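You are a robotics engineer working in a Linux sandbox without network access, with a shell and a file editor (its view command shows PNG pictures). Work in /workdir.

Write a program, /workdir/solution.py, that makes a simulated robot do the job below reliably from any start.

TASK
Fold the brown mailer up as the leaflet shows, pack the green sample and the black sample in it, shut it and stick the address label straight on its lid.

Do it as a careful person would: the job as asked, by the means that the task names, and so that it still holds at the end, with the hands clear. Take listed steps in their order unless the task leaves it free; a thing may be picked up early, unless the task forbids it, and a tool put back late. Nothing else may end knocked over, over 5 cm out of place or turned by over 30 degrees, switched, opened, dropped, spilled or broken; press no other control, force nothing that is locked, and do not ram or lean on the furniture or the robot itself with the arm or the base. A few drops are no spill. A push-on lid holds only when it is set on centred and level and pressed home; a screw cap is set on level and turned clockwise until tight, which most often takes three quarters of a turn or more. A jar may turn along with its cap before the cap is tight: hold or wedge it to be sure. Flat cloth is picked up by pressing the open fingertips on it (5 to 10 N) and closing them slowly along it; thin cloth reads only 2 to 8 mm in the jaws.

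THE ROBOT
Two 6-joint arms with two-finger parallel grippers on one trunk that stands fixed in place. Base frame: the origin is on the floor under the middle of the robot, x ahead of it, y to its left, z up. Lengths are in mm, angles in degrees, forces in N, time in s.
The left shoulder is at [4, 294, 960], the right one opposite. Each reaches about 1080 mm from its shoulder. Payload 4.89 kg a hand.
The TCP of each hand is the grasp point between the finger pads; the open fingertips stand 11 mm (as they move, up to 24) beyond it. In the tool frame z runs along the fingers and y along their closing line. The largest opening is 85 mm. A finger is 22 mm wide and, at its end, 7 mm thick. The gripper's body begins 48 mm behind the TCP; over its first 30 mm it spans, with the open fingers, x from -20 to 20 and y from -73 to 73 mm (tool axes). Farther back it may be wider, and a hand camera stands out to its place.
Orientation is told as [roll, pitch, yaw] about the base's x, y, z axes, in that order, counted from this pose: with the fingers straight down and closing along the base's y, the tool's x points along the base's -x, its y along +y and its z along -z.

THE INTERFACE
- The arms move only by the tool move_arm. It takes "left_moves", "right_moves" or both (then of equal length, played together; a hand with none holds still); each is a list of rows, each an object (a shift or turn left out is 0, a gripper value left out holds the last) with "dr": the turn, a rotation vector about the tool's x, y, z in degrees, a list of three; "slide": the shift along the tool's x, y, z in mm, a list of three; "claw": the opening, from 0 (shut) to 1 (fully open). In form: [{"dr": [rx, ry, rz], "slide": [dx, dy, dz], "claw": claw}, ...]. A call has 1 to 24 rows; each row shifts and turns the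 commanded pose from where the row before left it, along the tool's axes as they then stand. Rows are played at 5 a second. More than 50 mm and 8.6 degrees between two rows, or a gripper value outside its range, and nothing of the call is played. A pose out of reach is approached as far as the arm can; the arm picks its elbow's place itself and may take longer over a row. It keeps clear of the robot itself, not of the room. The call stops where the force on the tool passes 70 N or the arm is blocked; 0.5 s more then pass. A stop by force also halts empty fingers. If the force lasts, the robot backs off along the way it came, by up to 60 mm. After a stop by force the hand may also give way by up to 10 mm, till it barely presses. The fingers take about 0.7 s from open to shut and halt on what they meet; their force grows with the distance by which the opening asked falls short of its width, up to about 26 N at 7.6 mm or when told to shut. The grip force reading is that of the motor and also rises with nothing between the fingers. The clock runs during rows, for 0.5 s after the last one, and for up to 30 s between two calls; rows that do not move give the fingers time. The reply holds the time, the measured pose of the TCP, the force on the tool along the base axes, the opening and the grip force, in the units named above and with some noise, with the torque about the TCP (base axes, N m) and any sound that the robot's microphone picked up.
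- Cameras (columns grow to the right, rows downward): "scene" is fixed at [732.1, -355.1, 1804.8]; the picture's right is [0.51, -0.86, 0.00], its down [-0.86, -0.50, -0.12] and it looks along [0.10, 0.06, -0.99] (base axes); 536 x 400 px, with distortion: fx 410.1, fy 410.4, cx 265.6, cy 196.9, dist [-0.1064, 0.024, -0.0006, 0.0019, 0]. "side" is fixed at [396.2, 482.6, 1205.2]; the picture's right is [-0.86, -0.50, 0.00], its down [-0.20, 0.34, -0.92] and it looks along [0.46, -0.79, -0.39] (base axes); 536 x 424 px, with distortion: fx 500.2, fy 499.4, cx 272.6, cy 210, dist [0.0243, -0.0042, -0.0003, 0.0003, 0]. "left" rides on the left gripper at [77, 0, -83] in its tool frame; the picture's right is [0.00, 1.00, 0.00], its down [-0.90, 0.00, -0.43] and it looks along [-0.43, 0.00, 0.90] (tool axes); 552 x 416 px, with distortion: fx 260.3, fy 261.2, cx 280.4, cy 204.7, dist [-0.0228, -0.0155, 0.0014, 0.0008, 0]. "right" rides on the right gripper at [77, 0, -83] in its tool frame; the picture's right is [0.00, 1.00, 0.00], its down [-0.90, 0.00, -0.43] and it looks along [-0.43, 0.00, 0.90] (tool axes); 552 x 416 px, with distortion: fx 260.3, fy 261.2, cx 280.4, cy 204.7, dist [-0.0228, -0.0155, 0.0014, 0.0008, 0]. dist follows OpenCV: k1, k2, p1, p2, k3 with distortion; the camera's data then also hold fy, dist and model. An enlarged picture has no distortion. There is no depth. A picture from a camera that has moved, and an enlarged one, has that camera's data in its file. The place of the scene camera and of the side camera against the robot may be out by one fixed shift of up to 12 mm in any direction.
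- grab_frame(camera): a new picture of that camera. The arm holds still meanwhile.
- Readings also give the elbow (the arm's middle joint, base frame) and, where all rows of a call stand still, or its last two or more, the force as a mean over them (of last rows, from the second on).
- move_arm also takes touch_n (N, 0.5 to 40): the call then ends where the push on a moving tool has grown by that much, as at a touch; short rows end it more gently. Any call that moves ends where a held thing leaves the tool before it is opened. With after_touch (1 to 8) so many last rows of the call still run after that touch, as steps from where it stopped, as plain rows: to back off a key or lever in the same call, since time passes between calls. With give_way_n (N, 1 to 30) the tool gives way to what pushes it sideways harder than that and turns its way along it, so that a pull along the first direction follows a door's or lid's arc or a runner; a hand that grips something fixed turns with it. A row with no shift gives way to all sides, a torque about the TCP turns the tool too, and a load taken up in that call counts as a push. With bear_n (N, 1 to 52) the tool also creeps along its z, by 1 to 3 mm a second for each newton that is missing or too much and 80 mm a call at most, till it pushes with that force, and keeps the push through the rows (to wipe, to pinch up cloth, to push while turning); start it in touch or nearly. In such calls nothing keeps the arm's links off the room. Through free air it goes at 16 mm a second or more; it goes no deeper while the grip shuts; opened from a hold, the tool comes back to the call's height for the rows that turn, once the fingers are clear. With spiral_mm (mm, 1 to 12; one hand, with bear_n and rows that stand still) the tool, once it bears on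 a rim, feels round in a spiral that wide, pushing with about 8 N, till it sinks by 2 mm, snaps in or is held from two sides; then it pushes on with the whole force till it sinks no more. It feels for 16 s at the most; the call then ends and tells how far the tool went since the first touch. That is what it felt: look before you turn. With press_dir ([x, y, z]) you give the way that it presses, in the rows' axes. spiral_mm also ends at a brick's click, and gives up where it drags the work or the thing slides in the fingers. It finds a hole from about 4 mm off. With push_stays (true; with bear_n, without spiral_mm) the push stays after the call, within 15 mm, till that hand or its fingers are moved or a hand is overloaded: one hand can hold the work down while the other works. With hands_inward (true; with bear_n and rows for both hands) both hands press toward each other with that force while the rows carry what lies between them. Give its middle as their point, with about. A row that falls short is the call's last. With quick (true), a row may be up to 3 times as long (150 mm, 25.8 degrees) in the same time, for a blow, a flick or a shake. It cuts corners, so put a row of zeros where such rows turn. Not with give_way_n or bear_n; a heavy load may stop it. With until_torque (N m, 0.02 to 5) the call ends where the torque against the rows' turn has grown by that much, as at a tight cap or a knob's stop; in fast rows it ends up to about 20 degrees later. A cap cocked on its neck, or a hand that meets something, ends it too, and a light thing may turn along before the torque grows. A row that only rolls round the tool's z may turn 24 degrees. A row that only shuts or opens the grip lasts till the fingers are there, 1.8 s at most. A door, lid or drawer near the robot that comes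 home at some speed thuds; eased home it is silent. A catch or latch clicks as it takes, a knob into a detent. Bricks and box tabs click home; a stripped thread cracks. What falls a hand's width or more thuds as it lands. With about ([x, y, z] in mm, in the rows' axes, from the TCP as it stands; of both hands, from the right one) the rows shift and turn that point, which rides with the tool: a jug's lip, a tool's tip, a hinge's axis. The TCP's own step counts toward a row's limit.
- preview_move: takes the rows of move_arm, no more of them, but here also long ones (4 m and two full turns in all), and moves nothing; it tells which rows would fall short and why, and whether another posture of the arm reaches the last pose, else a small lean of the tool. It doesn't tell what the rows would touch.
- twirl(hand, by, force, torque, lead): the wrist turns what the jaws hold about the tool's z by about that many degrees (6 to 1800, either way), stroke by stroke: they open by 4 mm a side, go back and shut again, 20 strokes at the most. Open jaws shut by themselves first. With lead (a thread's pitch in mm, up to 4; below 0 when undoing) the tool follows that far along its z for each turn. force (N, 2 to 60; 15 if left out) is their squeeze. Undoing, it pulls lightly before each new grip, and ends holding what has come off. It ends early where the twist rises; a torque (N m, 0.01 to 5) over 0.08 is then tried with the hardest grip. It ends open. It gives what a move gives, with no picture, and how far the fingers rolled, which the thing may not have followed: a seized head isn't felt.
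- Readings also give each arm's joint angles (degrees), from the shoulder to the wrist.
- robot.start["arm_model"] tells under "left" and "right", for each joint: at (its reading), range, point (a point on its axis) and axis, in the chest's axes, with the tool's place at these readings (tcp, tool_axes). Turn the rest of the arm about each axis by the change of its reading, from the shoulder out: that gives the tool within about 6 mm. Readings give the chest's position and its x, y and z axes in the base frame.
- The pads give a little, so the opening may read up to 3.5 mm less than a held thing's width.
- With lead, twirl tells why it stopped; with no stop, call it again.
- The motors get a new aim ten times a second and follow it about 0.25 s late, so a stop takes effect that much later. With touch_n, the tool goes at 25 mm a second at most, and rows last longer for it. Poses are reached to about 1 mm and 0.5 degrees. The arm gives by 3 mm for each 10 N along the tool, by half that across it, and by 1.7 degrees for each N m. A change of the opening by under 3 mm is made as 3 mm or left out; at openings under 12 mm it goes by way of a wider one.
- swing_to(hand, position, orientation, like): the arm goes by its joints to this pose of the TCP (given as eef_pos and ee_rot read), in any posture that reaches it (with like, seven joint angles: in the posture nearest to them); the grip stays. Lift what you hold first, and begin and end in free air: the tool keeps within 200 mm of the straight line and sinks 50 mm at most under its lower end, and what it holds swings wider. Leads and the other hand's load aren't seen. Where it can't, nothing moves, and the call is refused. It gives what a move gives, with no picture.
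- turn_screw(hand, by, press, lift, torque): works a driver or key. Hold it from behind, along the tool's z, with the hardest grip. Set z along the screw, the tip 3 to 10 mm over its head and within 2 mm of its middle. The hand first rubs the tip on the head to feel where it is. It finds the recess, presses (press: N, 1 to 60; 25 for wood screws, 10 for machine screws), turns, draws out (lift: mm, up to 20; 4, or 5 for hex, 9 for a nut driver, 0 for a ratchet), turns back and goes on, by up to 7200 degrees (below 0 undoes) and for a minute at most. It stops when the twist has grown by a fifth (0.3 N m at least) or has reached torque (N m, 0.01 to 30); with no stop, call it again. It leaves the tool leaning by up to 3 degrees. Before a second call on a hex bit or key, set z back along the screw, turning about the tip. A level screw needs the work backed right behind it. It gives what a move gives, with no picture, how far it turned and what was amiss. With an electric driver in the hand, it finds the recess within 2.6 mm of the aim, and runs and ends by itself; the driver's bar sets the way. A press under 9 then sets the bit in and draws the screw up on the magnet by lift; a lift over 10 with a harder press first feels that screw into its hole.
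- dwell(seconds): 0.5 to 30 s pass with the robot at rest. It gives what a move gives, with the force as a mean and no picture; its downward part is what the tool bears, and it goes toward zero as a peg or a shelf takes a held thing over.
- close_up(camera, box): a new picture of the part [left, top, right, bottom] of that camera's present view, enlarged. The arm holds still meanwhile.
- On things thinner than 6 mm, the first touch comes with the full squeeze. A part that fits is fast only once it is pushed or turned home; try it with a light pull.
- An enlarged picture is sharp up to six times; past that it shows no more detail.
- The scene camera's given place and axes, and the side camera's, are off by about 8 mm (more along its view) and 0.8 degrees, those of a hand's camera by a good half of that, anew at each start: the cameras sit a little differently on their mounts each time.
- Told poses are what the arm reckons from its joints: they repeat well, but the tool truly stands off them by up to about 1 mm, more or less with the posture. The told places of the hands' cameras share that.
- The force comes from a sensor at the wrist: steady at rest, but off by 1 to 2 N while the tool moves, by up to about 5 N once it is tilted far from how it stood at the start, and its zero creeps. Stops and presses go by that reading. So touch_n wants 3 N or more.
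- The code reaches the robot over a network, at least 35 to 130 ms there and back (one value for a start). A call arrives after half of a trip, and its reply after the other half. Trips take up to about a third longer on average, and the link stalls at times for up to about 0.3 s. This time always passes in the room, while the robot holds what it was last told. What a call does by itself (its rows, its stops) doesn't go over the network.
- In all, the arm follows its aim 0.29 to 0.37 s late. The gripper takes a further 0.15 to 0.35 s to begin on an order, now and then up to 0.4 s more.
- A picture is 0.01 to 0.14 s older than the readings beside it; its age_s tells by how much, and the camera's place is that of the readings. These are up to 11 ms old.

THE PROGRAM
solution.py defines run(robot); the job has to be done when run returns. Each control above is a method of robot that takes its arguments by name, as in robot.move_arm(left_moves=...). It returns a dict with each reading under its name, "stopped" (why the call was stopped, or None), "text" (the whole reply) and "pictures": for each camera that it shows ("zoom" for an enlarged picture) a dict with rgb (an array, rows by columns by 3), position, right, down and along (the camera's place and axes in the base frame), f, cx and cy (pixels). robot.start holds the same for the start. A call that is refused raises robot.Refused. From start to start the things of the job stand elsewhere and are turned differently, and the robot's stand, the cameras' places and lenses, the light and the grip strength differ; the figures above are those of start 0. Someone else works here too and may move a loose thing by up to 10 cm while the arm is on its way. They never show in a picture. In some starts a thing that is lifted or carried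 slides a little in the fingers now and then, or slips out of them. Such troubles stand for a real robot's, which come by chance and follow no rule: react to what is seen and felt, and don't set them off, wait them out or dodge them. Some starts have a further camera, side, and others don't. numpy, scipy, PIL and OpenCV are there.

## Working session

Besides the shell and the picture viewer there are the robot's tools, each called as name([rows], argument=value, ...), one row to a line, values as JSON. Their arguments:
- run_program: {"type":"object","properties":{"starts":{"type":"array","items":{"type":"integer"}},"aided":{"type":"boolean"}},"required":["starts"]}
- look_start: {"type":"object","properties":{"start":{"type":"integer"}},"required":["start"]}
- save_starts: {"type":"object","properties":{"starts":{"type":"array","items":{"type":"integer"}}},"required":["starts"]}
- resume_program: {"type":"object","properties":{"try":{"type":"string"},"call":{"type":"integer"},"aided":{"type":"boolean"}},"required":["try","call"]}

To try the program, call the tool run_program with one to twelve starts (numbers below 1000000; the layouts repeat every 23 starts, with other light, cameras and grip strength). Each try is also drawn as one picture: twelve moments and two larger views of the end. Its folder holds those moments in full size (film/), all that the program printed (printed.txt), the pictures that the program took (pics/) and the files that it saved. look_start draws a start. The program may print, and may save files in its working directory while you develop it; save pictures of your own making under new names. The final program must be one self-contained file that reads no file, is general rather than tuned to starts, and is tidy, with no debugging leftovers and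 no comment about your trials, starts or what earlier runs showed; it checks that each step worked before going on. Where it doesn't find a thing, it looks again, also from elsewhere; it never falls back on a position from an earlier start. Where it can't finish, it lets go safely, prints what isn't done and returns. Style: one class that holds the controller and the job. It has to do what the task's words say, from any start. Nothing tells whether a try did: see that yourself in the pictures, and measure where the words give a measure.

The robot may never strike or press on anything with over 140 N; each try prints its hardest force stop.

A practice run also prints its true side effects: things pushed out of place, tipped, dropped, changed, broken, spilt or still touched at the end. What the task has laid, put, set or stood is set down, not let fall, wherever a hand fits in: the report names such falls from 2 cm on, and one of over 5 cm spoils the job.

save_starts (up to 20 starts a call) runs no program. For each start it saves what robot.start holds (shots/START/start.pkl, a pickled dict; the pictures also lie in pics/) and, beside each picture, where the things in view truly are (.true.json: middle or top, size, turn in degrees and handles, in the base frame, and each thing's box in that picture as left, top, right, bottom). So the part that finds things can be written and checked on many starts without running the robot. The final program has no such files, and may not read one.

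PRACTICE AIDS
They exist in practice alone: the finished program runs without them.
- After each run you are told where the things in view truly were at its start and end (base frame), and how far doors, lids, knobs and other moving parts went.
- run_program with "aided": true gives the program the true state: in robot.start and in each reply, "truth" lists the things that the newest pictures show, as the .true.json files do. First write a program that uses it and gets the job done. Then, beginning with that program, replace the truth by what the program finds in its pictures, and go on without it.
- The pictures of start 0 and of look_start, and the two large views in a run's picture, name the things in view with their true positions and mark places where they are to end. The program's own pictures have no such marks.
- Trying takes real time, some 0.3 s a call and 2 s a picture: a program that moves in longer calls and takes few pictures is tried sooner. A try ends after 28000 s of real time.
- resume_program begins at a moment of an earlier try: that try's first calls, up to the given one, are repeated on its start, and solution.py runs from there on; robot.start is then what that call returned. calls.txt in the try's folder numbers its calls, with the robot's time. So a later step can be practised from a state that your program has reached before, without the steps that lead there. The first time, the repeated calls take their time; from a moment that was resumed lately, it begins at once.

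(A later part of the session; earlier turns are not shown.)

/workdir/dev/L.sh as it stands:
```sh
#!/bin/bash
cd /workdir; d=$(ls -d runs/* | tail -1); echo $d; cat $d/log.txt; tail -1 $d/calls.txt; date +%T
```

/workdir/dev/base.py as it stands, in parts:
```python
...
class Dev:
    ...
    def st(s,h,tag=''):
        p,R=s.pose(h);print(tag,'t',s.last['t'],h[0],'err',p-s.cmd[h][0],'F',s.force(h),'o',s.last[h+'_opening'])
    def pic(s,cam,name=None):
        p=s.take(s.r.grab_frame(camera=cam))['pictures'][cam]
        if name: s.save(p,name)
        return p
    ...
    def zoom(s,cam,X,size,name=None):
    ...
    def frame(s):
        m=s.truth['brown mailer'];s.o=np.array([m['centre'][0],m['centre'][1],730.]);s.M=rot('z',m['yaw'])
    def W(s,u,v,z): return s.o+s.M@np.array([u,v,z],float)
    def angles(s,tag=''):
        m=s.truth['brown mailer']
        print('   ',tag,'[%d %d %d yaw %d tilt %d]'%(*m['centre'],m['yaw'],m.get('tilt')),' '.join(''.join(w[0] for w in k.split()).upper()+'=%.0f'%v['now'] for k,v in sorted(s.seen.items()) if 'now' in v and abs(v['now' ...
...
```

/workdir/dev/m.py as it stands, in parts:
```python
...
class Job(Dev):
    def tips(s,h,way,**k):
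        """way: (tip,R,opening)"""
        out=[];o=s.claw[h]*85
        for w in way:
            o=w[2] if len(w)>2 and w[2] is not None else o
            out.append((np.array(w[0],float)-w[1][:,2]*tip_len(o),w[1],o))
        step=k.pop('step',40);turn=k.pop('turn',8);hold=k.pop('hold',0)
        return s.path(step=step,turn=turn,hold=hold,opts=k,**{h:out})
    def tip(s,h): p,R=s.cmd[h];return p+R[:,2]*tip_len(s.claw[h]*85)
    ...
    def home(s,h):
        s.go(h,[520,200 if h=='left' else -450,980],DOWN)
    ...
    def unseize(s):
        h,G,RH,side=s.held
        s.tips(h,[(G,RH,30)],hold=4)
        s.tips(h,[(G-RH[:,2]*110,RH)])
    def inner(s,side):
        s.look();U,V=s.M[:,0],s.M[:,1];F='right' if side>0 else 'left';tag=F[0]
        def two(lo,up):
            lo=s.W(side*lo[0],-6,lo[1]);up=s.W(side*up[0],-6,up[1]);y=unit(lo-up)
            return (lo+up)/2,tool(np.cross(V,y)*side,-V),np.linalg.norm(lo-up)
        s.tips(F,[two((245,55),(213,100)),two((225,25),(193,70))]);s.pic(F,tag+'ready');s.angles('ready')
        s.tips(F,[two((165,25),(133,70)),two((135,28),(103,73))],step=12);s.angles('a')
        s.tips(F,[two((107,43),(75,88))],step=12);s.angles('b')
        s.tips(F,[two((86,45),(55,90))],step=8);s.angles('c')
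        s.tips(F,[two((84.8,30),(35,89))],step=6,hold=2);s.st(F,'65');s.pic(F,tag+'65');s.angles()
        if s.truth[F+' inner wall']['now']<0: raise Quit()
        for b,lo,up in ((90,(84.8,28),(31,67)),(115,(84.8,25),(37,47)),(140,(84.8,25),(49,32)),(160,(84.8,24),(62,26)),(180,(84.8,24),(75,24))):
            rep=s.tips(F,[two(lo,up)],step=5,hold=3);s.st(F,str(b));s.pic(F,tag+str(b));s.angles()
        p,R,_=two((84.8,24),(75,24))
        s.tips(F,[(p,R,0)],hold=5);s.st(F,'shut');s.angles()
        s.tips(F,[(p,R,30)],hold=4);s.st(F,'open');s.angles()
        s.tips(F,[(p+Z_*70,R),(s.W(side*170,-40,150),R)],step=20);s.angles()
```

resume_program(try="runs/015_start19", call=50, aided=true)

```text
start 19: the program ran to its end; ended at 280 s after 78 calls; force stops 0; side effects: none; picture: runs/019_start19/film.png
truly, at the start (base frame, mm): brown mailer middle [732.0, -298.0, 731.0], turned 67.0 degrees; green sample middle [799.0, 75.0, 738.0], turned 1.0 degrees; brown mailer inside top [729.0, -297.0, 733.0], turned 67.0 degrees; black sample middle [932.0, 37.0, 738.0], turned 160.0 degrees; address label middle [809.0, -570.0, 806.0], turned -59.0 degrees; brown mailer left lid wing middle [567.0, -329.0, 731.0], turned to 0.0 degrees (shut 90.0, open 0.0); brown mailer left back ear middle [630.0, -361.0, 731.0], turned to 0.0 degrees (shut 90.0, open 0.0); brown mailer left inner wall middle [662.0, -462.0, 731.0], turned to -0.0 degrees (shut 90.0, open 0.0); brown mailer tuck flap middle [543.0, -217.0, 731.0], turned to -0.0 degrees (shut 90.0, open 0.0); brown mailer left wall top middle [675.0, -432.0, 731.0], turned to -0.0 degrees (shut 90.0, open 0.0); brown mailer lid middle [603.0, -243.0, 731.0], turned to -0.0 degrees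 (shut 90.0, open 0.0); brown mailer left outer wall middle [688.0, -402.0, 731.0], turned to -0.0 degrees (shut 90.0, open 0.0); brown mailer back wall middle [667.0, -270.0, 731.0], turned to -0.0 degrees (shut 90.0, open 0.0); brown mailer left front ear middle [757.0, -415.0, 731.0], turned to -0.0 degrees (shut 90.0, open 0.0); brown mailer right lid wing middle [641.0, -158.0, 731.0], turned to 0.0 degrees (shut 90.0, open 0.0); brown mailer right back ear middle [707.0, -181.0, 731.0], turned to 0.0 degrees (shut 90.0, open 0.0)
truly, at the end (base frame, mm): brown mailer middle [670.0, -149.0, 731.0], turned -90.0 degrees; green sample middle [799.0, 77.0, 738.0], turned -3.0 degrees; brown mailer inside top [674.0, -149.0, 733.0], turned -90.0 degrees; black sample middle [932.0, 37.0, 738.0], turned 160.0 degrees; address label middle [809.0, -570.0, 806.0], turned -59.0 degrees; brown mailer right inner wall middle [670.0, -243.0, 800.0], turned to 39.0 degrees (shut 90.0, open 0.0); brown mailer right wall top middle [670.0, -268.0, 781.0], turned to 56.8 degrees (shut 90.0, open 0.0); brown mailer right lid wing middle [737.0, -242.0, 826.0], turned to 0.0 degrees (shut 90.0, open 0.0); brown mailer right outer wall middle [670.0, -251.0, 755.0], turned to 51.6 degrees (shut 90.0, open 0.0); brown mailer right front ear middle [645.0, -230.0, 760.0], turned to 87.7 degrees (shut 90.0, open 0.0); brown mailer right back ear middle [702.0, -231.0, 763.0], turned to 84.6 degrees (shut 90.0, open 0.0); brown mailer tuck flap middle [754.0, -149.0, 891.0], turned to 1.2 degrees (shut 90.0, open 0.0); brown mailer lid middle [737.0, -149.0, 827.0], turned to 0.4 degrees (shut 90.0, open 0.0); brown mailer front wall middle [627.0, -149.0, 761.0], turned to 86.4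 degrees (shut 90.0, open 0.0); brown mailer back wall middle [719.0, -149.0, 760.0], turned to 74.8 degrees (shut 90.0, open 0.0); brown mailer left front ear middle [644.0, -69.0, 760.0], turned to 87.8 degrees (shut 90.0, open 0.0)
truly, parts that move: brown mailer left lid wing turns from 90 (shut) to 0 (open) degrees: 0 at the start, 0 to 0 on the way, -0 at the end; brown mailer left back ear turns from 90 (shut) to 0 (open) degrees: 0 at the start, -12.6 to 154.1 on the way, 85.9 at the end; brown mailer left inner wall turns from 90 (shut) to 0 (open) degrees: -0 at the start, -0 to 0.3 on the way, 0 at the end; brown mailer tuck flap turns from 90 (shut) to 0 (open) degrees: -0 at the start, -0 to 1.4 on the way, 1.2 at the end; brown mailer left wall top turns from 90 (shut) to 0 (open) degrees: -0 at the start, -0.1 to 2.8 on the way, -0.1 at the end; brown mailer lid turns from 90 (shut) to 0 (open) degrees: -0 at the start, -0.1 to 9.9 on the way, 0.4 at the end; brown mailer left outer wall turns from 90 (shut) to 0 (open) degrees: -0 at the start, -0.2 to 90.3 on the way, 44.9 at the end; brown mailer back wall turns from 90 (shut) to 0 (open) degrees: -0 at the start, -0 to 142.3 on the way, 74.8 at the end
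```

```bash
/workdir/dev/L.sh | cut -c1-200
```

```text
runs/019_start19
     [666 -147 731 yaw -91 tilt 0] FW=86 LFE=-7 RFE=-7
grip t 128.5 l err [0.6 0.9 0.7] F [-1.3  0.7  0.1] o 2.9
     [667 -147 732 yaw -91 tilt 0] BW=77 FW=90 LFE=-7 RFE=-7
    slid [632 -150 732 yaw -90 tilt 0] BW=77 FW=90 LFE=-7 RFE=-7
hold t 142.6 l err [ 2.7 -0.1 12.5] F [ 0.4  2.7 22.5] o 0.0
ear t 150.4 r err [ 0.2 -0.5  0. ] F [2.1 0.7 0.6] o 0.0
     [632 -150 731 yaw -90 tilt 0] BW=77 FW=79 LFE=-7 RFE=157
    free [632 -150 731 yaw -90 tilt 0] BW=77 FW=78 LFE=-7 RFE=88
ear t 160.2 r err [-0.9 -0.3  0.1] F [0.1 0.7 0.4] o 0.0
     [632 -150 731 yaw -90 tilt 0] BW=76 FW=78 LFE=-7 RBE=152 RFE=88
    free [632 -150 731 yaw -90 tilt 0] BW=76 FW=78 LFE=-7 RBE=85 RFE=88
hold t 176.2 r err [ 2.4 -0.1 13.1] F [ 0.4 -1.9 32.1] o 0.0
ear t 184.9 l err [ 0.3 -0.   1.2] F [-0.1  1.7  0.7] o 0.0
     [632 -150 731 yaw -90 tilt 0] BW=76 FW=78 LFE=155 RBE=85 RFE=88
    free [632 -150 731 yaw -90 tilt 0] BW=76 FW=78 LFE=88 RBE=85 RFE=88
ear t 194.7 l err [-0.4  0.6  0.3] F [-2.   2.3  0.2] o 0.0
     [632 -150 731 yaw -90 tilt 0] BW=77 FW=78 LBE=154 LFE=88 RBE=85 RFE=88
    free [632 -150 731 yaw -90 tilt 0] BW=75 FW=78 LBE=86 LFE=88 RBE=85 RFE=88
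up t 203.8 l err [-0.5  0.1  0.1] F [-0.5  2.1 -0.9] o 0.0
     [632 -150 731 yaw -90 tilt 0] BW=75 FW=78 LBE=86 LFE=88 LOW=49 RBE=85 RFE=88
up t 207.4 l err [-0.4  0.2  0.3] F [1.  2.4 0.3] o 0.0
     [632 -150 731 yaw -90 tilt 0] BW=75 FW=78 LBE=90 LFE=90 LOW=90 RBE=85 RFE=88
    free [632 -150 731 yaw -90 tilt 0] BW=75 FW=78 LBE=86 LFE=88 LOW=46 RBE=85 RFE=88
hold t 221.0 l err [ 2.  -1.3 12.5] F [-1.3  0.6 21.9] o 0.0
up t 225.9 r err [-1.6 -0.3 -0.3] F [-1.3 -1.3  0.2] o 0.0
     [632 -150 731 yaw -90 tilt 0] BW=75 FW=78 LBE=86 LFE=88 LOW=45 RBE=85 RFE=88 ROW=46
up t 230.4 r err [-0.6  0.4  0.2] F [ 0.4 -2.7  3.8] o 0.0
     [632 -150 731 yaw -90 tilt 0] BW=75 FW=78 LBE=86 LFE=88 LOW=45 RBE=91 RFE=92 ROW=91
    free [632 -150 731 yaw -90 tilt 0] BW=75 FW=78 LBE=86 LFE=88 LOW=45 RBE=85 RFE=88 ROW=47
grip t 243.3 l err [-0.4  0.1  1.2] F [-1.8  0.4  0.3] o 2.9
     [631 -149 731 yaw -90 tilt 0] BW=75 FW=90 LBE=86 LFE=88 LOW=45 RBE=85 RFE=88 ROW=46
    slid [670 -149 732 yaw -90 tilt 0] BW=75 FW=90 LBE=86 LFE=88 LOW=45 RBE=85 RFE=88 ROW=46
    ready [670 -149 732 yaw -90 tilt 0] BW=75 FW=90 LBE=86 LFE=88 LOW=45 RBE=85 RFE=88
    a [670 -149 732 yaw -90 tilt 0] BW=75 FW=90 LBE=86 LFE=88 LOW=45 RBE=85 RFE=88 ROW=78
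    b [670 -149 732 yaw -90 tilt 0] BW=75 FW=90 LBE=86 LFE=88 LOW=45 RBE=90 RFE=90 RIW=9 ROW=90 RWT=12
    c [670 -149 732 yaw -90 tilt 0] BW=75 FW=90 LBE=86 LFE=88 LOW=45 RBE=90 RFE=90 RIW=12 ROW=90 RWT=34
65 t 255.2 r err [0.3 0.4 0.2] F [1.5 0.2 1. ] o 77.7
     [670 -149 732 yaw -90 tilt 0] BW=75 FW=90 LBE=86 LFE=88 LOW=45 RBE=90 RFE=90 RIW=12 ROW=90 RWT=49
90 t 256.9 r err [-0.4  0.4  0.2] F [1.  0.6 1.5] o 66.7
     [670 -149 732 yaw -90 tilt 0] BW=75 FW=90 LBE=86 LFE=88 LOW=45 RBE=90 RFE=90 RIW=11 ROW=90 RWT=74
115 t 258.8 r err [-0.1  0.3 -0.1] F [1.8 0.7 1.1] o 53.1
     [670 -149 731 yaw -90 tilt 0] BW=75 FW=90 LBE=86 LFE=88 LOW=45 RBE=90 RFE=90 RIW=10 ROW=90 RWT=98
140 t 260.6 r err [-0.2  0.9 -0. ] F [ 0.9 -0.3  2.5] o 36.8
     [670 -149 731 yaw -90 tilt 0] BW=75 FW=90 LBE=86 LFE=88 LOW=45 RBE=90 RFE=90 RIW=35 ROW=90 RWT=100
160 t 262.2 r err [-0.4  0.4 -0.5] F [ 1.7 -0.6  0. ] o 22.3
     [670 -149 731 yaw -90 tilt 0] BW=75 FW=90 LBE=86 LFE=88 LOW=45 RBE=90 RFE=90 RIW=59 ROW=90 RWT=99
180 t 263.8 r err [-0.5  2.8  1.8] F [0.5 6.8 2.8] o 21.2
     [670 -152 732 yaw -90 tilt 0] BW=75 FW=90 LBE=86 LFE=88 LOW=45 RBE=89 RFE=89 RIW=63 ROW=89 RWT=98
shut t 266.5 r err [-0.5  2.8  1.7] F [0.3 5.9 5.6] o 21.2
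     [670 -151 731 yaw -90 tilt 0] BW=75 FW=90 LBE=86 LFE=88 LOW=45 RBE=89 RFE=89 RIW=64 ROW=89 RWT=97
open t 269.7 r err [-0.4  1.1 -0.6] F [0.4 1.5 0.3] o 30.4
     [670 -150 732 yaw -90 tilt 0] BW=75 FW=90 LBE=86 LFE=88 LOW=45 RBE=89 RFE=89 RIW=73 ROW=89 RWT=89
     [670 -149 732 yaw -90 tilt 0] BW=75 FW=90 LBE=86 LFE=88 LOW=45 RBE=85 RFE=88 RIW=39 ROW=52
     [670 -149 731 yaw -90 tilt 0] BW=75 FW=86 LFE=88 RBE=85 RFE=88 RIW=39 ROW=52 RWT=57
128 279.6 s close_up
18:18:44
```

```bash
cd /workdir && sed -n 100,118p runs/019_start19/calls.txt | tr '\n' ';'; python3 - <<'EOF'
s=open('dev/m.py').read()
a=s.index("        for b,lo,up in");b=s.index("        s.tips(F,[(p,R,0)],hold=5)")
s=s[:a]+'''        for b,lo,up in ((90,(84.8,28),(28,66)),(115,(84.8,22),(31,40)),(140,(84.8,15),(43,22)),(160,(84.8,11),(58,12.5)),(180,(84.8,10),(75,10))):
            rep=s.tips(F,[two(lo,up)],step=5,hold=3);s.st(F,str(b));s.pic(F,tag+str(b));s.angles()
        p,R,_=two((84.8,10),(75,10))
'''+s[b:]
s+='''    def reheld(s,h,side): s.held=(h,s.tip(h),s.cmd[h][1],side);s.claw[h]=0
'''
open('dev/m.py','w').write(s)
EOF
cat > dev/r.py <<'EOF'
def run(robot):
    s=Job(robot);s.pic('scene');s.frame();s.angles()
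    try:
        s.reheld('left',1)
        s.inner(1);s.unseize();s.home('left');s.pic('scene');s.angles()
    except Quit: pass
    s.zoom('scene',s.W(0,0,30),330,'top');s.zoom('side',s.W(0,0,60),330,'side')
EOF
cat dev/base.py dev/m.py dev/r.py > solution.py; python3 -c "import ast;ast.parse(open('solution.py').read())"
```

```text
100 243.3 s move_arm;101 245.1 s move_arm;102 248.0 s move_arm;103 248.1 s grab_frame;104 250.6 s move_arm;105 251.9 s move_arm;106 253.2 s move_arm;107 255.2 s move_arm;108 255.2 s grab_frame;109 256.9 s move_arm;110 257.0 s grab_frame;111 258.8 s move_arm;112 258.8 s grab_frame;113 260.6 s move_arm;114 260.6 s grab_frame;115 262.2 s move_arm;116 262.3 s grab_frame;117 263.8 s move_arm;118 263.9 s grab_frame;
```

```bash
cd /workdir; cat dev/base.py; echo ------; cat dev/m.py; echo ------; cat dev/r.py; cat dev/L.sh
```

```text
import numpy as np, cv2, pickle, time
from scipy.spatial.transform import Rotation as Rot
np.set_printoptions(precision=1,suppress=True,linewidth=200)
import builtins
_log=open('log.txt','w')
def print(*a): builtins.print(*a,file=_log,flush=True)
DOWN=np.diag([-1.,1.,-1.])
def rot(axis,deg):
    a=np.array({'x':[1,0,0],'y':[0,1,0],'z':[0,0,1]}[axis] if isinstance(axis,str) else axis,float)
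    return Rot.from_rotvec(a/np.linalg.norm(a)*np.radians(deg)).as_matrix()
def tip_len(opening):
    s=(opening/2-5.7)/57.5
    return 11+57.5*(np.sqrt(1-s*s)-0.768)
class Quit(Exception): pass
class Dev:
    def __init__(s,robot):
        s.r=robot;s.last=robot.start;s.truth={};s.cmd={};s.claw={};s.n=0;s.log=[]
        s.take(robot.start)
        for h in('left','right'): s.cmd[h]=s.pose(h);s.claw[h]=min(1,max(0,s.last[h+'_opening']/85))
    def take(s,rep):
        if 'left_eef_pos' in rep: s.last=rep
        if rep.get('truth'):
            t=rep['truth']; t=t['things'] if isinstance(t,dict) else t
            s.seen={x['name'].replace('brown mailer ','') :x for x in t}
            s.truth.update(s.seen)
        return rep
    def pose(s,h):
        return np.array(s.last[h+'_eef_pos'],float),Rot.from_euler('xyz',s.last[h+'_ee_rot'],degrees=True).as_matrix()@DOWN
    def force(s,h): return np.array(s.last[h+'_ft_force'])
    def path(s,step=40,turn=8,hold=0,opts={},**ways):
        n=len(next(iter(ways.values())))
        rows={h:[] for h in ways};cur={h:s.cmd[h] for h in ways};poses={h:[] for h in ways}
        for i in range(n):
            k=1
            for h,w in ways.items():
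                p,R=cur[h];q,Q=w[i][:2]
                k=max(k,int(np.ceil(np.linalg.norm(q-p)/step-1e-6)),int(np.ceil(np.degrees(Rot.from_matrix(R.T@Q).magnitude())/turn-1e-6)))
            for h,w in ways.items():
                p,R=cur[h];q,Q=w[i][:2];q=np.array(q,float);rv=Rot.from_matrix(R.T@Q).as_rotvec()/k;d=(q-p)/k
                c0=s.claw[h];c1=w[i][2]/85 if len(w[i])>2 and w[i][2] is not None else c0
                for j in range(k):
                    row={'dr':np.degrees(rv).tolist(),'slide':(R.T@d).tolist()}
                    if c1!=c0: row['claw']=float(np.clip(c0+(c1-c0)*(j+1)/k,0,1))
                    rows[h].append(row);R=R@Rot.from_rotvec(rv).as_matrix();p=p+d;poses[h].append((p,R))
                s.claw[h]=c1;cur[h]=(p,R)
        for h in ways:
            rows[h]+=[{'dr':[0,0,0],'slide':[0,0,0]}]*hold;poses[h]+=[cur[h]]*hold
        N=len(next(iter(rows.values())))
        for a in range(0,N,24):
            rep=s.take(s.r.move_arm(**{h+'_moves':rows[h][a:a+24] for h in ways},**opts));s.n+=1
            for h in ways: s.cmd[h]=poses[h][min(a+23,N-1)]
            extra=[l for l in rep['text'].split('\n') if not l.startswith(('t:','left_','right_','chest','truth')) and 'joints allow' not in l]
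            if extra: print('  text:',' | '.join(extra)[:400])
            for h in ways:
                if not rep['stopped'] and not opts and np.linalg.norm(s.pose(h)[0]-s.cmd[h][0])>30: s.st(h,'SHORT');print(s.last[h+'_joint angles']);raise Quit()
            if rep['stopped'] or opts:
                for h in ways: s.cmd[h]=s.pose(h)
            if rep['stopped']:
                print('  stopped:',rep['stopped'][:90]);return rep
        return rep
    def go(s,h,p,R=None,o=None,step=40,turn=8,hold=0,**opts):
        return s.path(step=step,turn=turn,hold=hold,opts=opts,**{h:[(np.array(p,float),s.cmd[h][1] if R is None else R,o)]})
    def by(s,h,d,**k): return s.go(h,s.cmd[h][0]+np.array(d,float),**k)
    def grip(s,h,o):
        s.claw[h]=o/85
        return s.take(s.r.move_arm(**{h+'_moves':[{'claw':o/85}]}))
    def st(s,h,tag=''):
        p,R=s.pose(h);print(tag,'t',s.last['t'],h[0],'err',p-s.cmd[h][0],'F',s.force(h),'o',s.last[h+'_opening'])
    def pic(s,cam,name=None):
        p=s.take(s.r.grab_frame(camera=cam))['pictures'][cam]
        if name: s.save(p,name)
        return p
    def save(s,p,name):
        cv2.imwrite(name+'.png',p['rgb'][:,:,::-1]);pickle.dump(p,open(name+'.pkl','wb'))
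    def proj(s,p,X):
        d=np.atleast_2d(X)-p['position'];c=np.stack([d@p['right'],d@p['down'],d@p['along']],1)
        K=np.array([[p['f'],0,p['cx']],[0,p.get('fy',p['f']),p['cy']],[0,0,1]])
        return cv2.projectPoints(c,np.zeros(3),np.zeros(3),K,np.array(p.get('dist',np.zeros(5)),float))[0][:,0]
    def zoom(s,cam,X,size,name=None):
        p=s.r.start['pictures'].get(cam) if cam in('scene','side') else None
        if p is None:
            if not hasattr(s,'fixed'): s.fixed={}
            if cam in s.fixed: p=s.fixed[cam]
            else:
                p=s.pic(cam)
                if cam in('scene','side'): s.fixed[cam]=p
        c=s.proj(p,np.array(X,float))[0];r=size/2*p['f']/((np.array(X)-p['position'])@p['along'])
        H,W=p['rgb'].shape[:2]
        box=[int(max(0,c[0]-r)),int(max(0,c[1]-r*.75)),int(min(W-1,c[0]+r)),int(min(H-1,c[1]+r*.75))]
        z=s.take(s.r.close_up(camera=cam,box=box))['pictures']['zoom']
        if name: s.save(z,name)
        return z
    def frame(s):
        m=s.truth['brown mailer'];s.o=np.array([m['centre'][0],m['centre'][1],730.]);s.M=rot('z',m['yaw'])
    def W(s,u,v,z): return s.o+s.M@np.array([u,v,z],float)
    def angles(s,tag=''):
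        m=s.truth['brown mailer']
        print('   ',tag,'[%d %d %d yaw %d tilt %d]'%(*m['centre'],m['yaw'],m.get('tilt')),' '.join(''.join(w[0] for w in k.split()).upper()+'=%.0f'%v['now'] for k,v in sorted(s.seen.items()) if 'now' in v and abs(v['now'])>2))
def unit(v): v=np.array(v,float);return v/np.linalg.norm(v)
def tool(z,x):
    z=unit(z);x=np.array(x,float);x=unit(x-z*(x@z));return np.stack([x,np.cross(z,x),z],1)
class Arm:
    def __init__(s,m,chest):
        keep=[0,1,3,4,5,6]
        s.at=np.array(m['at'])[keep];s.lim=np.array(m['range'])[keep];s.pt=np.array(m['point'])[keep]+chest;s.ax=np.array(m['axis'])[keep]
        s.ax/=np.linalg.norm(s.ax,axis=1)[:,None];s.tcp=np.array(m['tcp'])+chest;s.R=np.array(m['tool_axes']).T
    def fk(s,q):
        R=np.eye(3);t=np.zeros(3);P=[];A=[]
        for a,p,d in zip(s.ax,s.pt,np.radians(q-s.at)):
            P.append(R@p+t);A.append(R@a)
            K=np.array([[0,-a[2],a[1]],[a[2],0,-a[0]],[-a[1],a[0],0]]);Q=np.eye(3)+np.sin(d)*K+(1-np.cos(d))*K@K
            t=t+R@(p-Q@p);R=R@Q
        return R@s.tcp+t,R@s.R,np.array(P),np.array(A)
    def ik(s,p,R,q):
        q=np.array(q,float)
        for i in range(60):
            x,Q,P,A=s.fk(q);e=np.r_[p-x,200*cv2.Rodrigues(R@Q.T)[0].ravel()]
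            if np.linalg.norm(e)<.3: return q,0.
            J=np.r_[np.cross(A,x-P).T,200*A.T];d=np.linalg.solve(J.T@J+100*np.eye(6),J.T@e)
            q+=np.degrees(d*min(1,.3/np.abs(d).max()))
        return q,np.linalg.norm(e)
------
X_,Y_,Z_=np.eye(3)
TZ=730.;EDGE=610.
class Job(Dev):
    def tips(s,h,way,**k):
        """way: (tip,R,opening)"""
        out=[];o=s.claw[h]*85
        for w in way:
            o=w[2] if len(w)>2 and w[2] is not None else o
            out.append((np.array(w[0],float)-w[1][:,2]*tip_len(o),w[1],o))
        step=k.pop('step',40);turn=k.pop('turn',8);hold=k.pop('hold',0)
        return s.path(step=step,turn=turn,hold=hold,opts=k,**{h:out})
    def tip(s,h): p,R=s.cmd[h];return p+R[:,2]*tip_len(s.claw[h]*85)
    def look(s):
        s.frame()
    def shift(s,side,poses):
        s.look();h='right'
        def fork(o,M,u,z,op): return (o+M@np.array([side*u,0,z]),tool(-Z_,-side*M[:,0]),op)
        s.tips(h,[fork(s.o,s.M,188,60,85)])
        s.tips(h,[fork(s.o,s.M,188,10,85),fork(s.o,s.M,188,1,85)],step=20,hold=1);s.st(h,'down')
        s.tips(h,[fork(s.o,s.M,188,1.5,81),fork(s.o,s.M,188,1,77)],hold=3);s.st(h,'forked');s.angles()
        s.tips(h,[fork(s.o,s.M,180,.6,77)],step=4,hold=1);s.st(h,'wedged');s.angles()
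        o,yaw=s.o,s.truth['brown mailer']['yaw']
        for x,y,a in poses:
            n=int(max(abs(a-yaw)/5,np.hypot(x-o[0],y-o[1])/12))+1
            s.tips(h,[fork(o+(np.array([x,y,TZ])-o)*t,rot('z',yaw+(a-yaw)*t),180,.6,77) for t in np.arange(1,n+1)/n],hold=1,step=30)
            o,yaw=np.array([x,y,TZ]),a;s.st(h,'moved');s.angles(str((x,y,a)))
        M=rot('z',yaw)
        s.tips(h,[fork(o,M,181,1.5,85)],hold=3)
        s.tips(h,[fork(o,M,181,80,85)]);s.angles('released')
    def home(s,h):
        s.go(h,[520,200 if h=='left' else -450,980],DOWN)
    def press(s,h,P,R,F=38):
        s.tips(h,[(P+Z_*8,R,0)],hold=2);f0=s.force(h)
        s.tips(h,[(P-Z_*F/2.4+[-3,0,0],R)],step=6,hold=2);f=s.force(h)-f0
        s.by(h,[f[0]/3,f[1]/3,0],hold=2);s.st(h,'hold')
    def lean(s,side,l,fw=0,x=None):
        U,V=s.M[:,0],s.M[:,1]
        return tool(-side*U*np.tan(np.radians(l))+V*np.tan(np.radians(fw))-Z_,-V if x is None else x)
    def wall(s,back):
        s.look();sg=1 if back else -1
        A=-sg*s.M[:,1];B=-np.cross(Z_,A);H=s.W(0,sg*41.5,1.45)
        def push(th,b=50,r=47):
            ph=np.radians(np.clip(th-32,15,78));t=np.radians(th)
            R=tool(A*np.cos(ph)-Z_*np.sin(ph),-A*np.sin(ph)-Z_*np.cos(ph))
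            d=-A*np.cos(t)+Z_*np.sin(t);n=A*np.sin(t)+Z_*np.cos(t)
            return H+B*b+d*r-n*1.45-R[:,0]*11,R,0
        def push(th,b=50,r=47):
            ph=np.radians(np.clip(th-32,15,78));t=np.radians(th)
            R=tool(A*np.cos(ph)-Z_*np.sin(ph),-A*np.sin(ph)-Z_*np.cos(ph))
            d=-A*np.cos(t)+Z_*np.sin(t);n=A*np.sin(t)+Z_*np.cos(t)
            return H+B*b+d*r-n*1.45+R[:,0]*11,R,0
        l=np.radians(40);RL=tool(-B*np.sin(l)-Z_*np.cos(l),-A)
        P=H+A*55+B*(134-7.5*np.cos(l))+Z_*(1.45+7.5*np.sin(l))
        s.tips('right',[(P+Z_*100,RL,0)]);s.press('right',P,RL)
        p0,R0,_=push(0)
        if back: way=[(p0-B*250-A*20+Z_*120,R0,0),(p0-B*250-A*10-Z_*95,R0),(p0-A*10-Z_*95,R0)]
        else: way=[(p0-A*40+Z_*120,R0,0),(p0-A*35-Z_*15,R0),(p0-Z_*15,R0)]
        s.tips('left',way)
        s.tips('left',[(p0-Z_*10,R0),push(0)],step=15)
        s.tips('left',[push(t) for t in np.linspace(0,135,21)[1:]],hold=2);s.st('left','135');s.angles()
        f0=s.force('left')
        for th in range(140,171,4):
            s.tips('left',[push(th)],hold=2);s.st('left',str(th));s.angles()
            if np.linalg.norm(s.force('left')-f0)>6: break
        s.take(s.r.dwell(seconds=6));s.angles('held')
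        s.tips('left',[push(t) for t in np.linspace(th,80,10)[1:]]+[(push(80)[0]-A*60+Z_*40,push(80)[1])]);s.angles('free')
        s.tips('right',[(P+Z_*10,RL),(P+Z_*80+B*60,RL)],step=20)
        s.angles('done')
    def hold(s,side):
        s.look();h='left' if side>0 else 'right'
        RH=s.lean(-side,12,8);P=s.W(-side*5,4,4.5);s.held=(h,P,RH,side)
        s.tips(h,[(s.W(-side*120,-40,150),RH,0),(P-RH[:,2]*100,RH)]);s.press(h,P,RH,32)
    def unhold(s):
        h,P,RH,side=s.held
        s.tips(h,[(P-RH[:,2]*10,RH),(P-RH[:,2]*100,RH),(s.W(-side*170,-40,150),RH)],step=25)
    def ears(s,side):
        s.look();U,V=s.M[:,0],s.M[:,1]
        F='right' if side>0 else 'left'
        for f in(1,-1):
            def ear(a,rho=27):
                t=np.radians(a);d=side*U*np.cos(t)+f*V*np.sin(t);n=-side*U*np.sin(t)+f*V*np.cos(t)
                return s.W(side*79.9,-f*45,13.5)+rho*d-n*(1.45+5*abs(np.sin(t))+11*abs(np.cos(t))),s.lean(side,48,0 if f>0 else np.interp(a,[45,120],[0,8])),0
            p,R,_=ear(0)
            s.tips(F,[(s.W(side*175,-f*73,60),R,0),(s.W(side*135,-f*73,16),R),(p-f*V*15,R)])
            s.tips(F,[ear(a) for a in np.linspace(0,158,12)],hold=12);s.st(F,'ear');s.angles()
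            s.tips(F,[ear(a) for a in (135,110,90,70)]+[(s.W(side*140,-f*21,25),R),(s.W(side*175,-f*21,60),R)]);s.angles('free')
        s.tips(F,[(s.W(side*200,-40,120),R)])
    def outer(s,side):
        s.look();U,V=s.M[:,0],s.M[:,1];F='right' if side>0 else 'left';tag=F[0]
        R=tool(V*np.cos(np.radians(40))-Z_*np.sin(np.radians(40)),-Z_)
        def under(th,r=46):
            t=np.radians(th);return s.W(side*(83.3+r*np.cos(t)+9*np.sin(t)),-34,1.45+r*np.sin(t)-13*np.cos(t)),R,0
        s.tips(F,[(s.W(side*150,-80,90),R,0),(s.W(side*135,-70,-28),R),(s.W(side*130,-34,-28),R)])
        s.tips(F,[under(t) for t in np.linspace(0,36,5)],step=12,hold=1);s.st(F,'up');s.pic(F,tag+'half');s.angles()
        s.tips(F,[under(t) for t in np.linspace(43,84,6)],step=12,hold=8);s.st(F,'up');s.pic(F,tag+'up');s.angles()
        s.tips(F,[under(t) for t in (70,55,40)]+[(under(38)[0]-V*40,R),(s.W(side*200,-80,100),R)],step=25);s.angles('free')
    def seize(s,side):
        s.look();U,V=s.M[:,0],s.M[:,1];h='left' if side>0 else 'right'
        RH=s.lean(-side,22,0,-side*U);G=s.W(-side*10,-41.5,30);s.held=(h,G,RH,side)
        s.tips(h,[(G-RH[:,2]*110-V*5,RH,50),(G-V*5,RH,50)],step=30)
        s.tips(h,[(G-V*5,RH,20),(G,RH,0)],hold=5);s.st(h,'grip');s.angles()
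    def slide(s,x,y):
        h,G,RH,side=s.held;M=rot('z',-90);Q=M@s.M.T;o=np.array([x,y,TZ])
        G=o+Q@(G-s.o);RH=Q@RH;s.o=o;s.M=M;s.held=(h,G,RH,side)
        s.tips(h,[(G,RH)],step=10,hold=1);s.angles('slid')
    def unseize(s):
        h,G,RH,side=s.held
        s.tips(h,[(G,RH,30)],hold=4)
        s.tips(h,[(G-RH[:,2]*110,RH)])
    def inner(s,side):
        s.look();U,V=s.M[:,0],s.M[:,1];F='right' if side>0 else 'left';tag=F[0]
        def two(lo,up):
            lo=s.W(side*lo[0],-6,lo[1]);up=s.W(side*up[0],-6,up[1]);y=unit(lo-up)
            return (lo+up)/2,tool(np.cross(V,y)*side,-V),np.linalg.norm(lo-up)
        s.tips(F,[two((245,55),(213,100)),two((225,25),(193,70))]);s.pic(F,tag+'ready');s.angles('ready')
        s.tips(F,[two((165,25),(133,70)),two((135,28),(103,73))],step=12);s.angles('a')
        s.tips(F,[two((107,43),(75,88))],step=12);s.angles('b')
        s.tips(F,[two((86,45),(55,90))],step=8);s.angles('c')
        s.tips(F,[two((84.8,30),(35,89))],step=6,hold=2);s.st(F,'65');s.pic(F,tag+'65');s.angles()
        if s.truth[F+' inner wall']['now']<0: raise Quit()
        for b,lo,up in ((90,(84.8,28),(28,66)),(115,(84.8,22),(31,40)),(140,(84.8,15),(43,22)),(160,(84.8,11),(58,12.5)),(180,(84.8,10),(75,10))):
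            rep=s.tips(F,[two(lo,up)],step=5,hold=3);s.st(F,str(b));s.pic(F,tag+str(b));s.angles()
        p,R,_=two((84.8,10),(75,10))
        s.tips(F,[(p,R,0)],hold=5);s.st(F,'shut');s.angles()
        s.tips(F,[(p,R,30)],hold=4);s.st(F,'open');s.angles()
        s.tips(F,[(p+Z_*70,R),(s.W(side*170,-40,150),R)],step=20);s.angles()
    def reheld(s,h,side): s.held=(h,s.tip(h),s.cmd[h][1],side);s.claw[h]=0
------
def run(robot):
    s=Job(robot);s.pic('scene');s.frame();s.angles()
    try:
        s.reheld('left',1)
        s.inner(1);s.unseize();s.home('left');s.pic('scene');s.angles()
    except Quit: pass
    s.zoom('scene',s.W(0,0,30),330,'top');s.zoom('side',s.W(0,0,60),330,'side')
#!/bin/bash
cd /workdir; d=$(ls -d runs/* | tail -1); echo $d; cat $d/log.txt; tail -1 $d/calls.txt; date +%T
```

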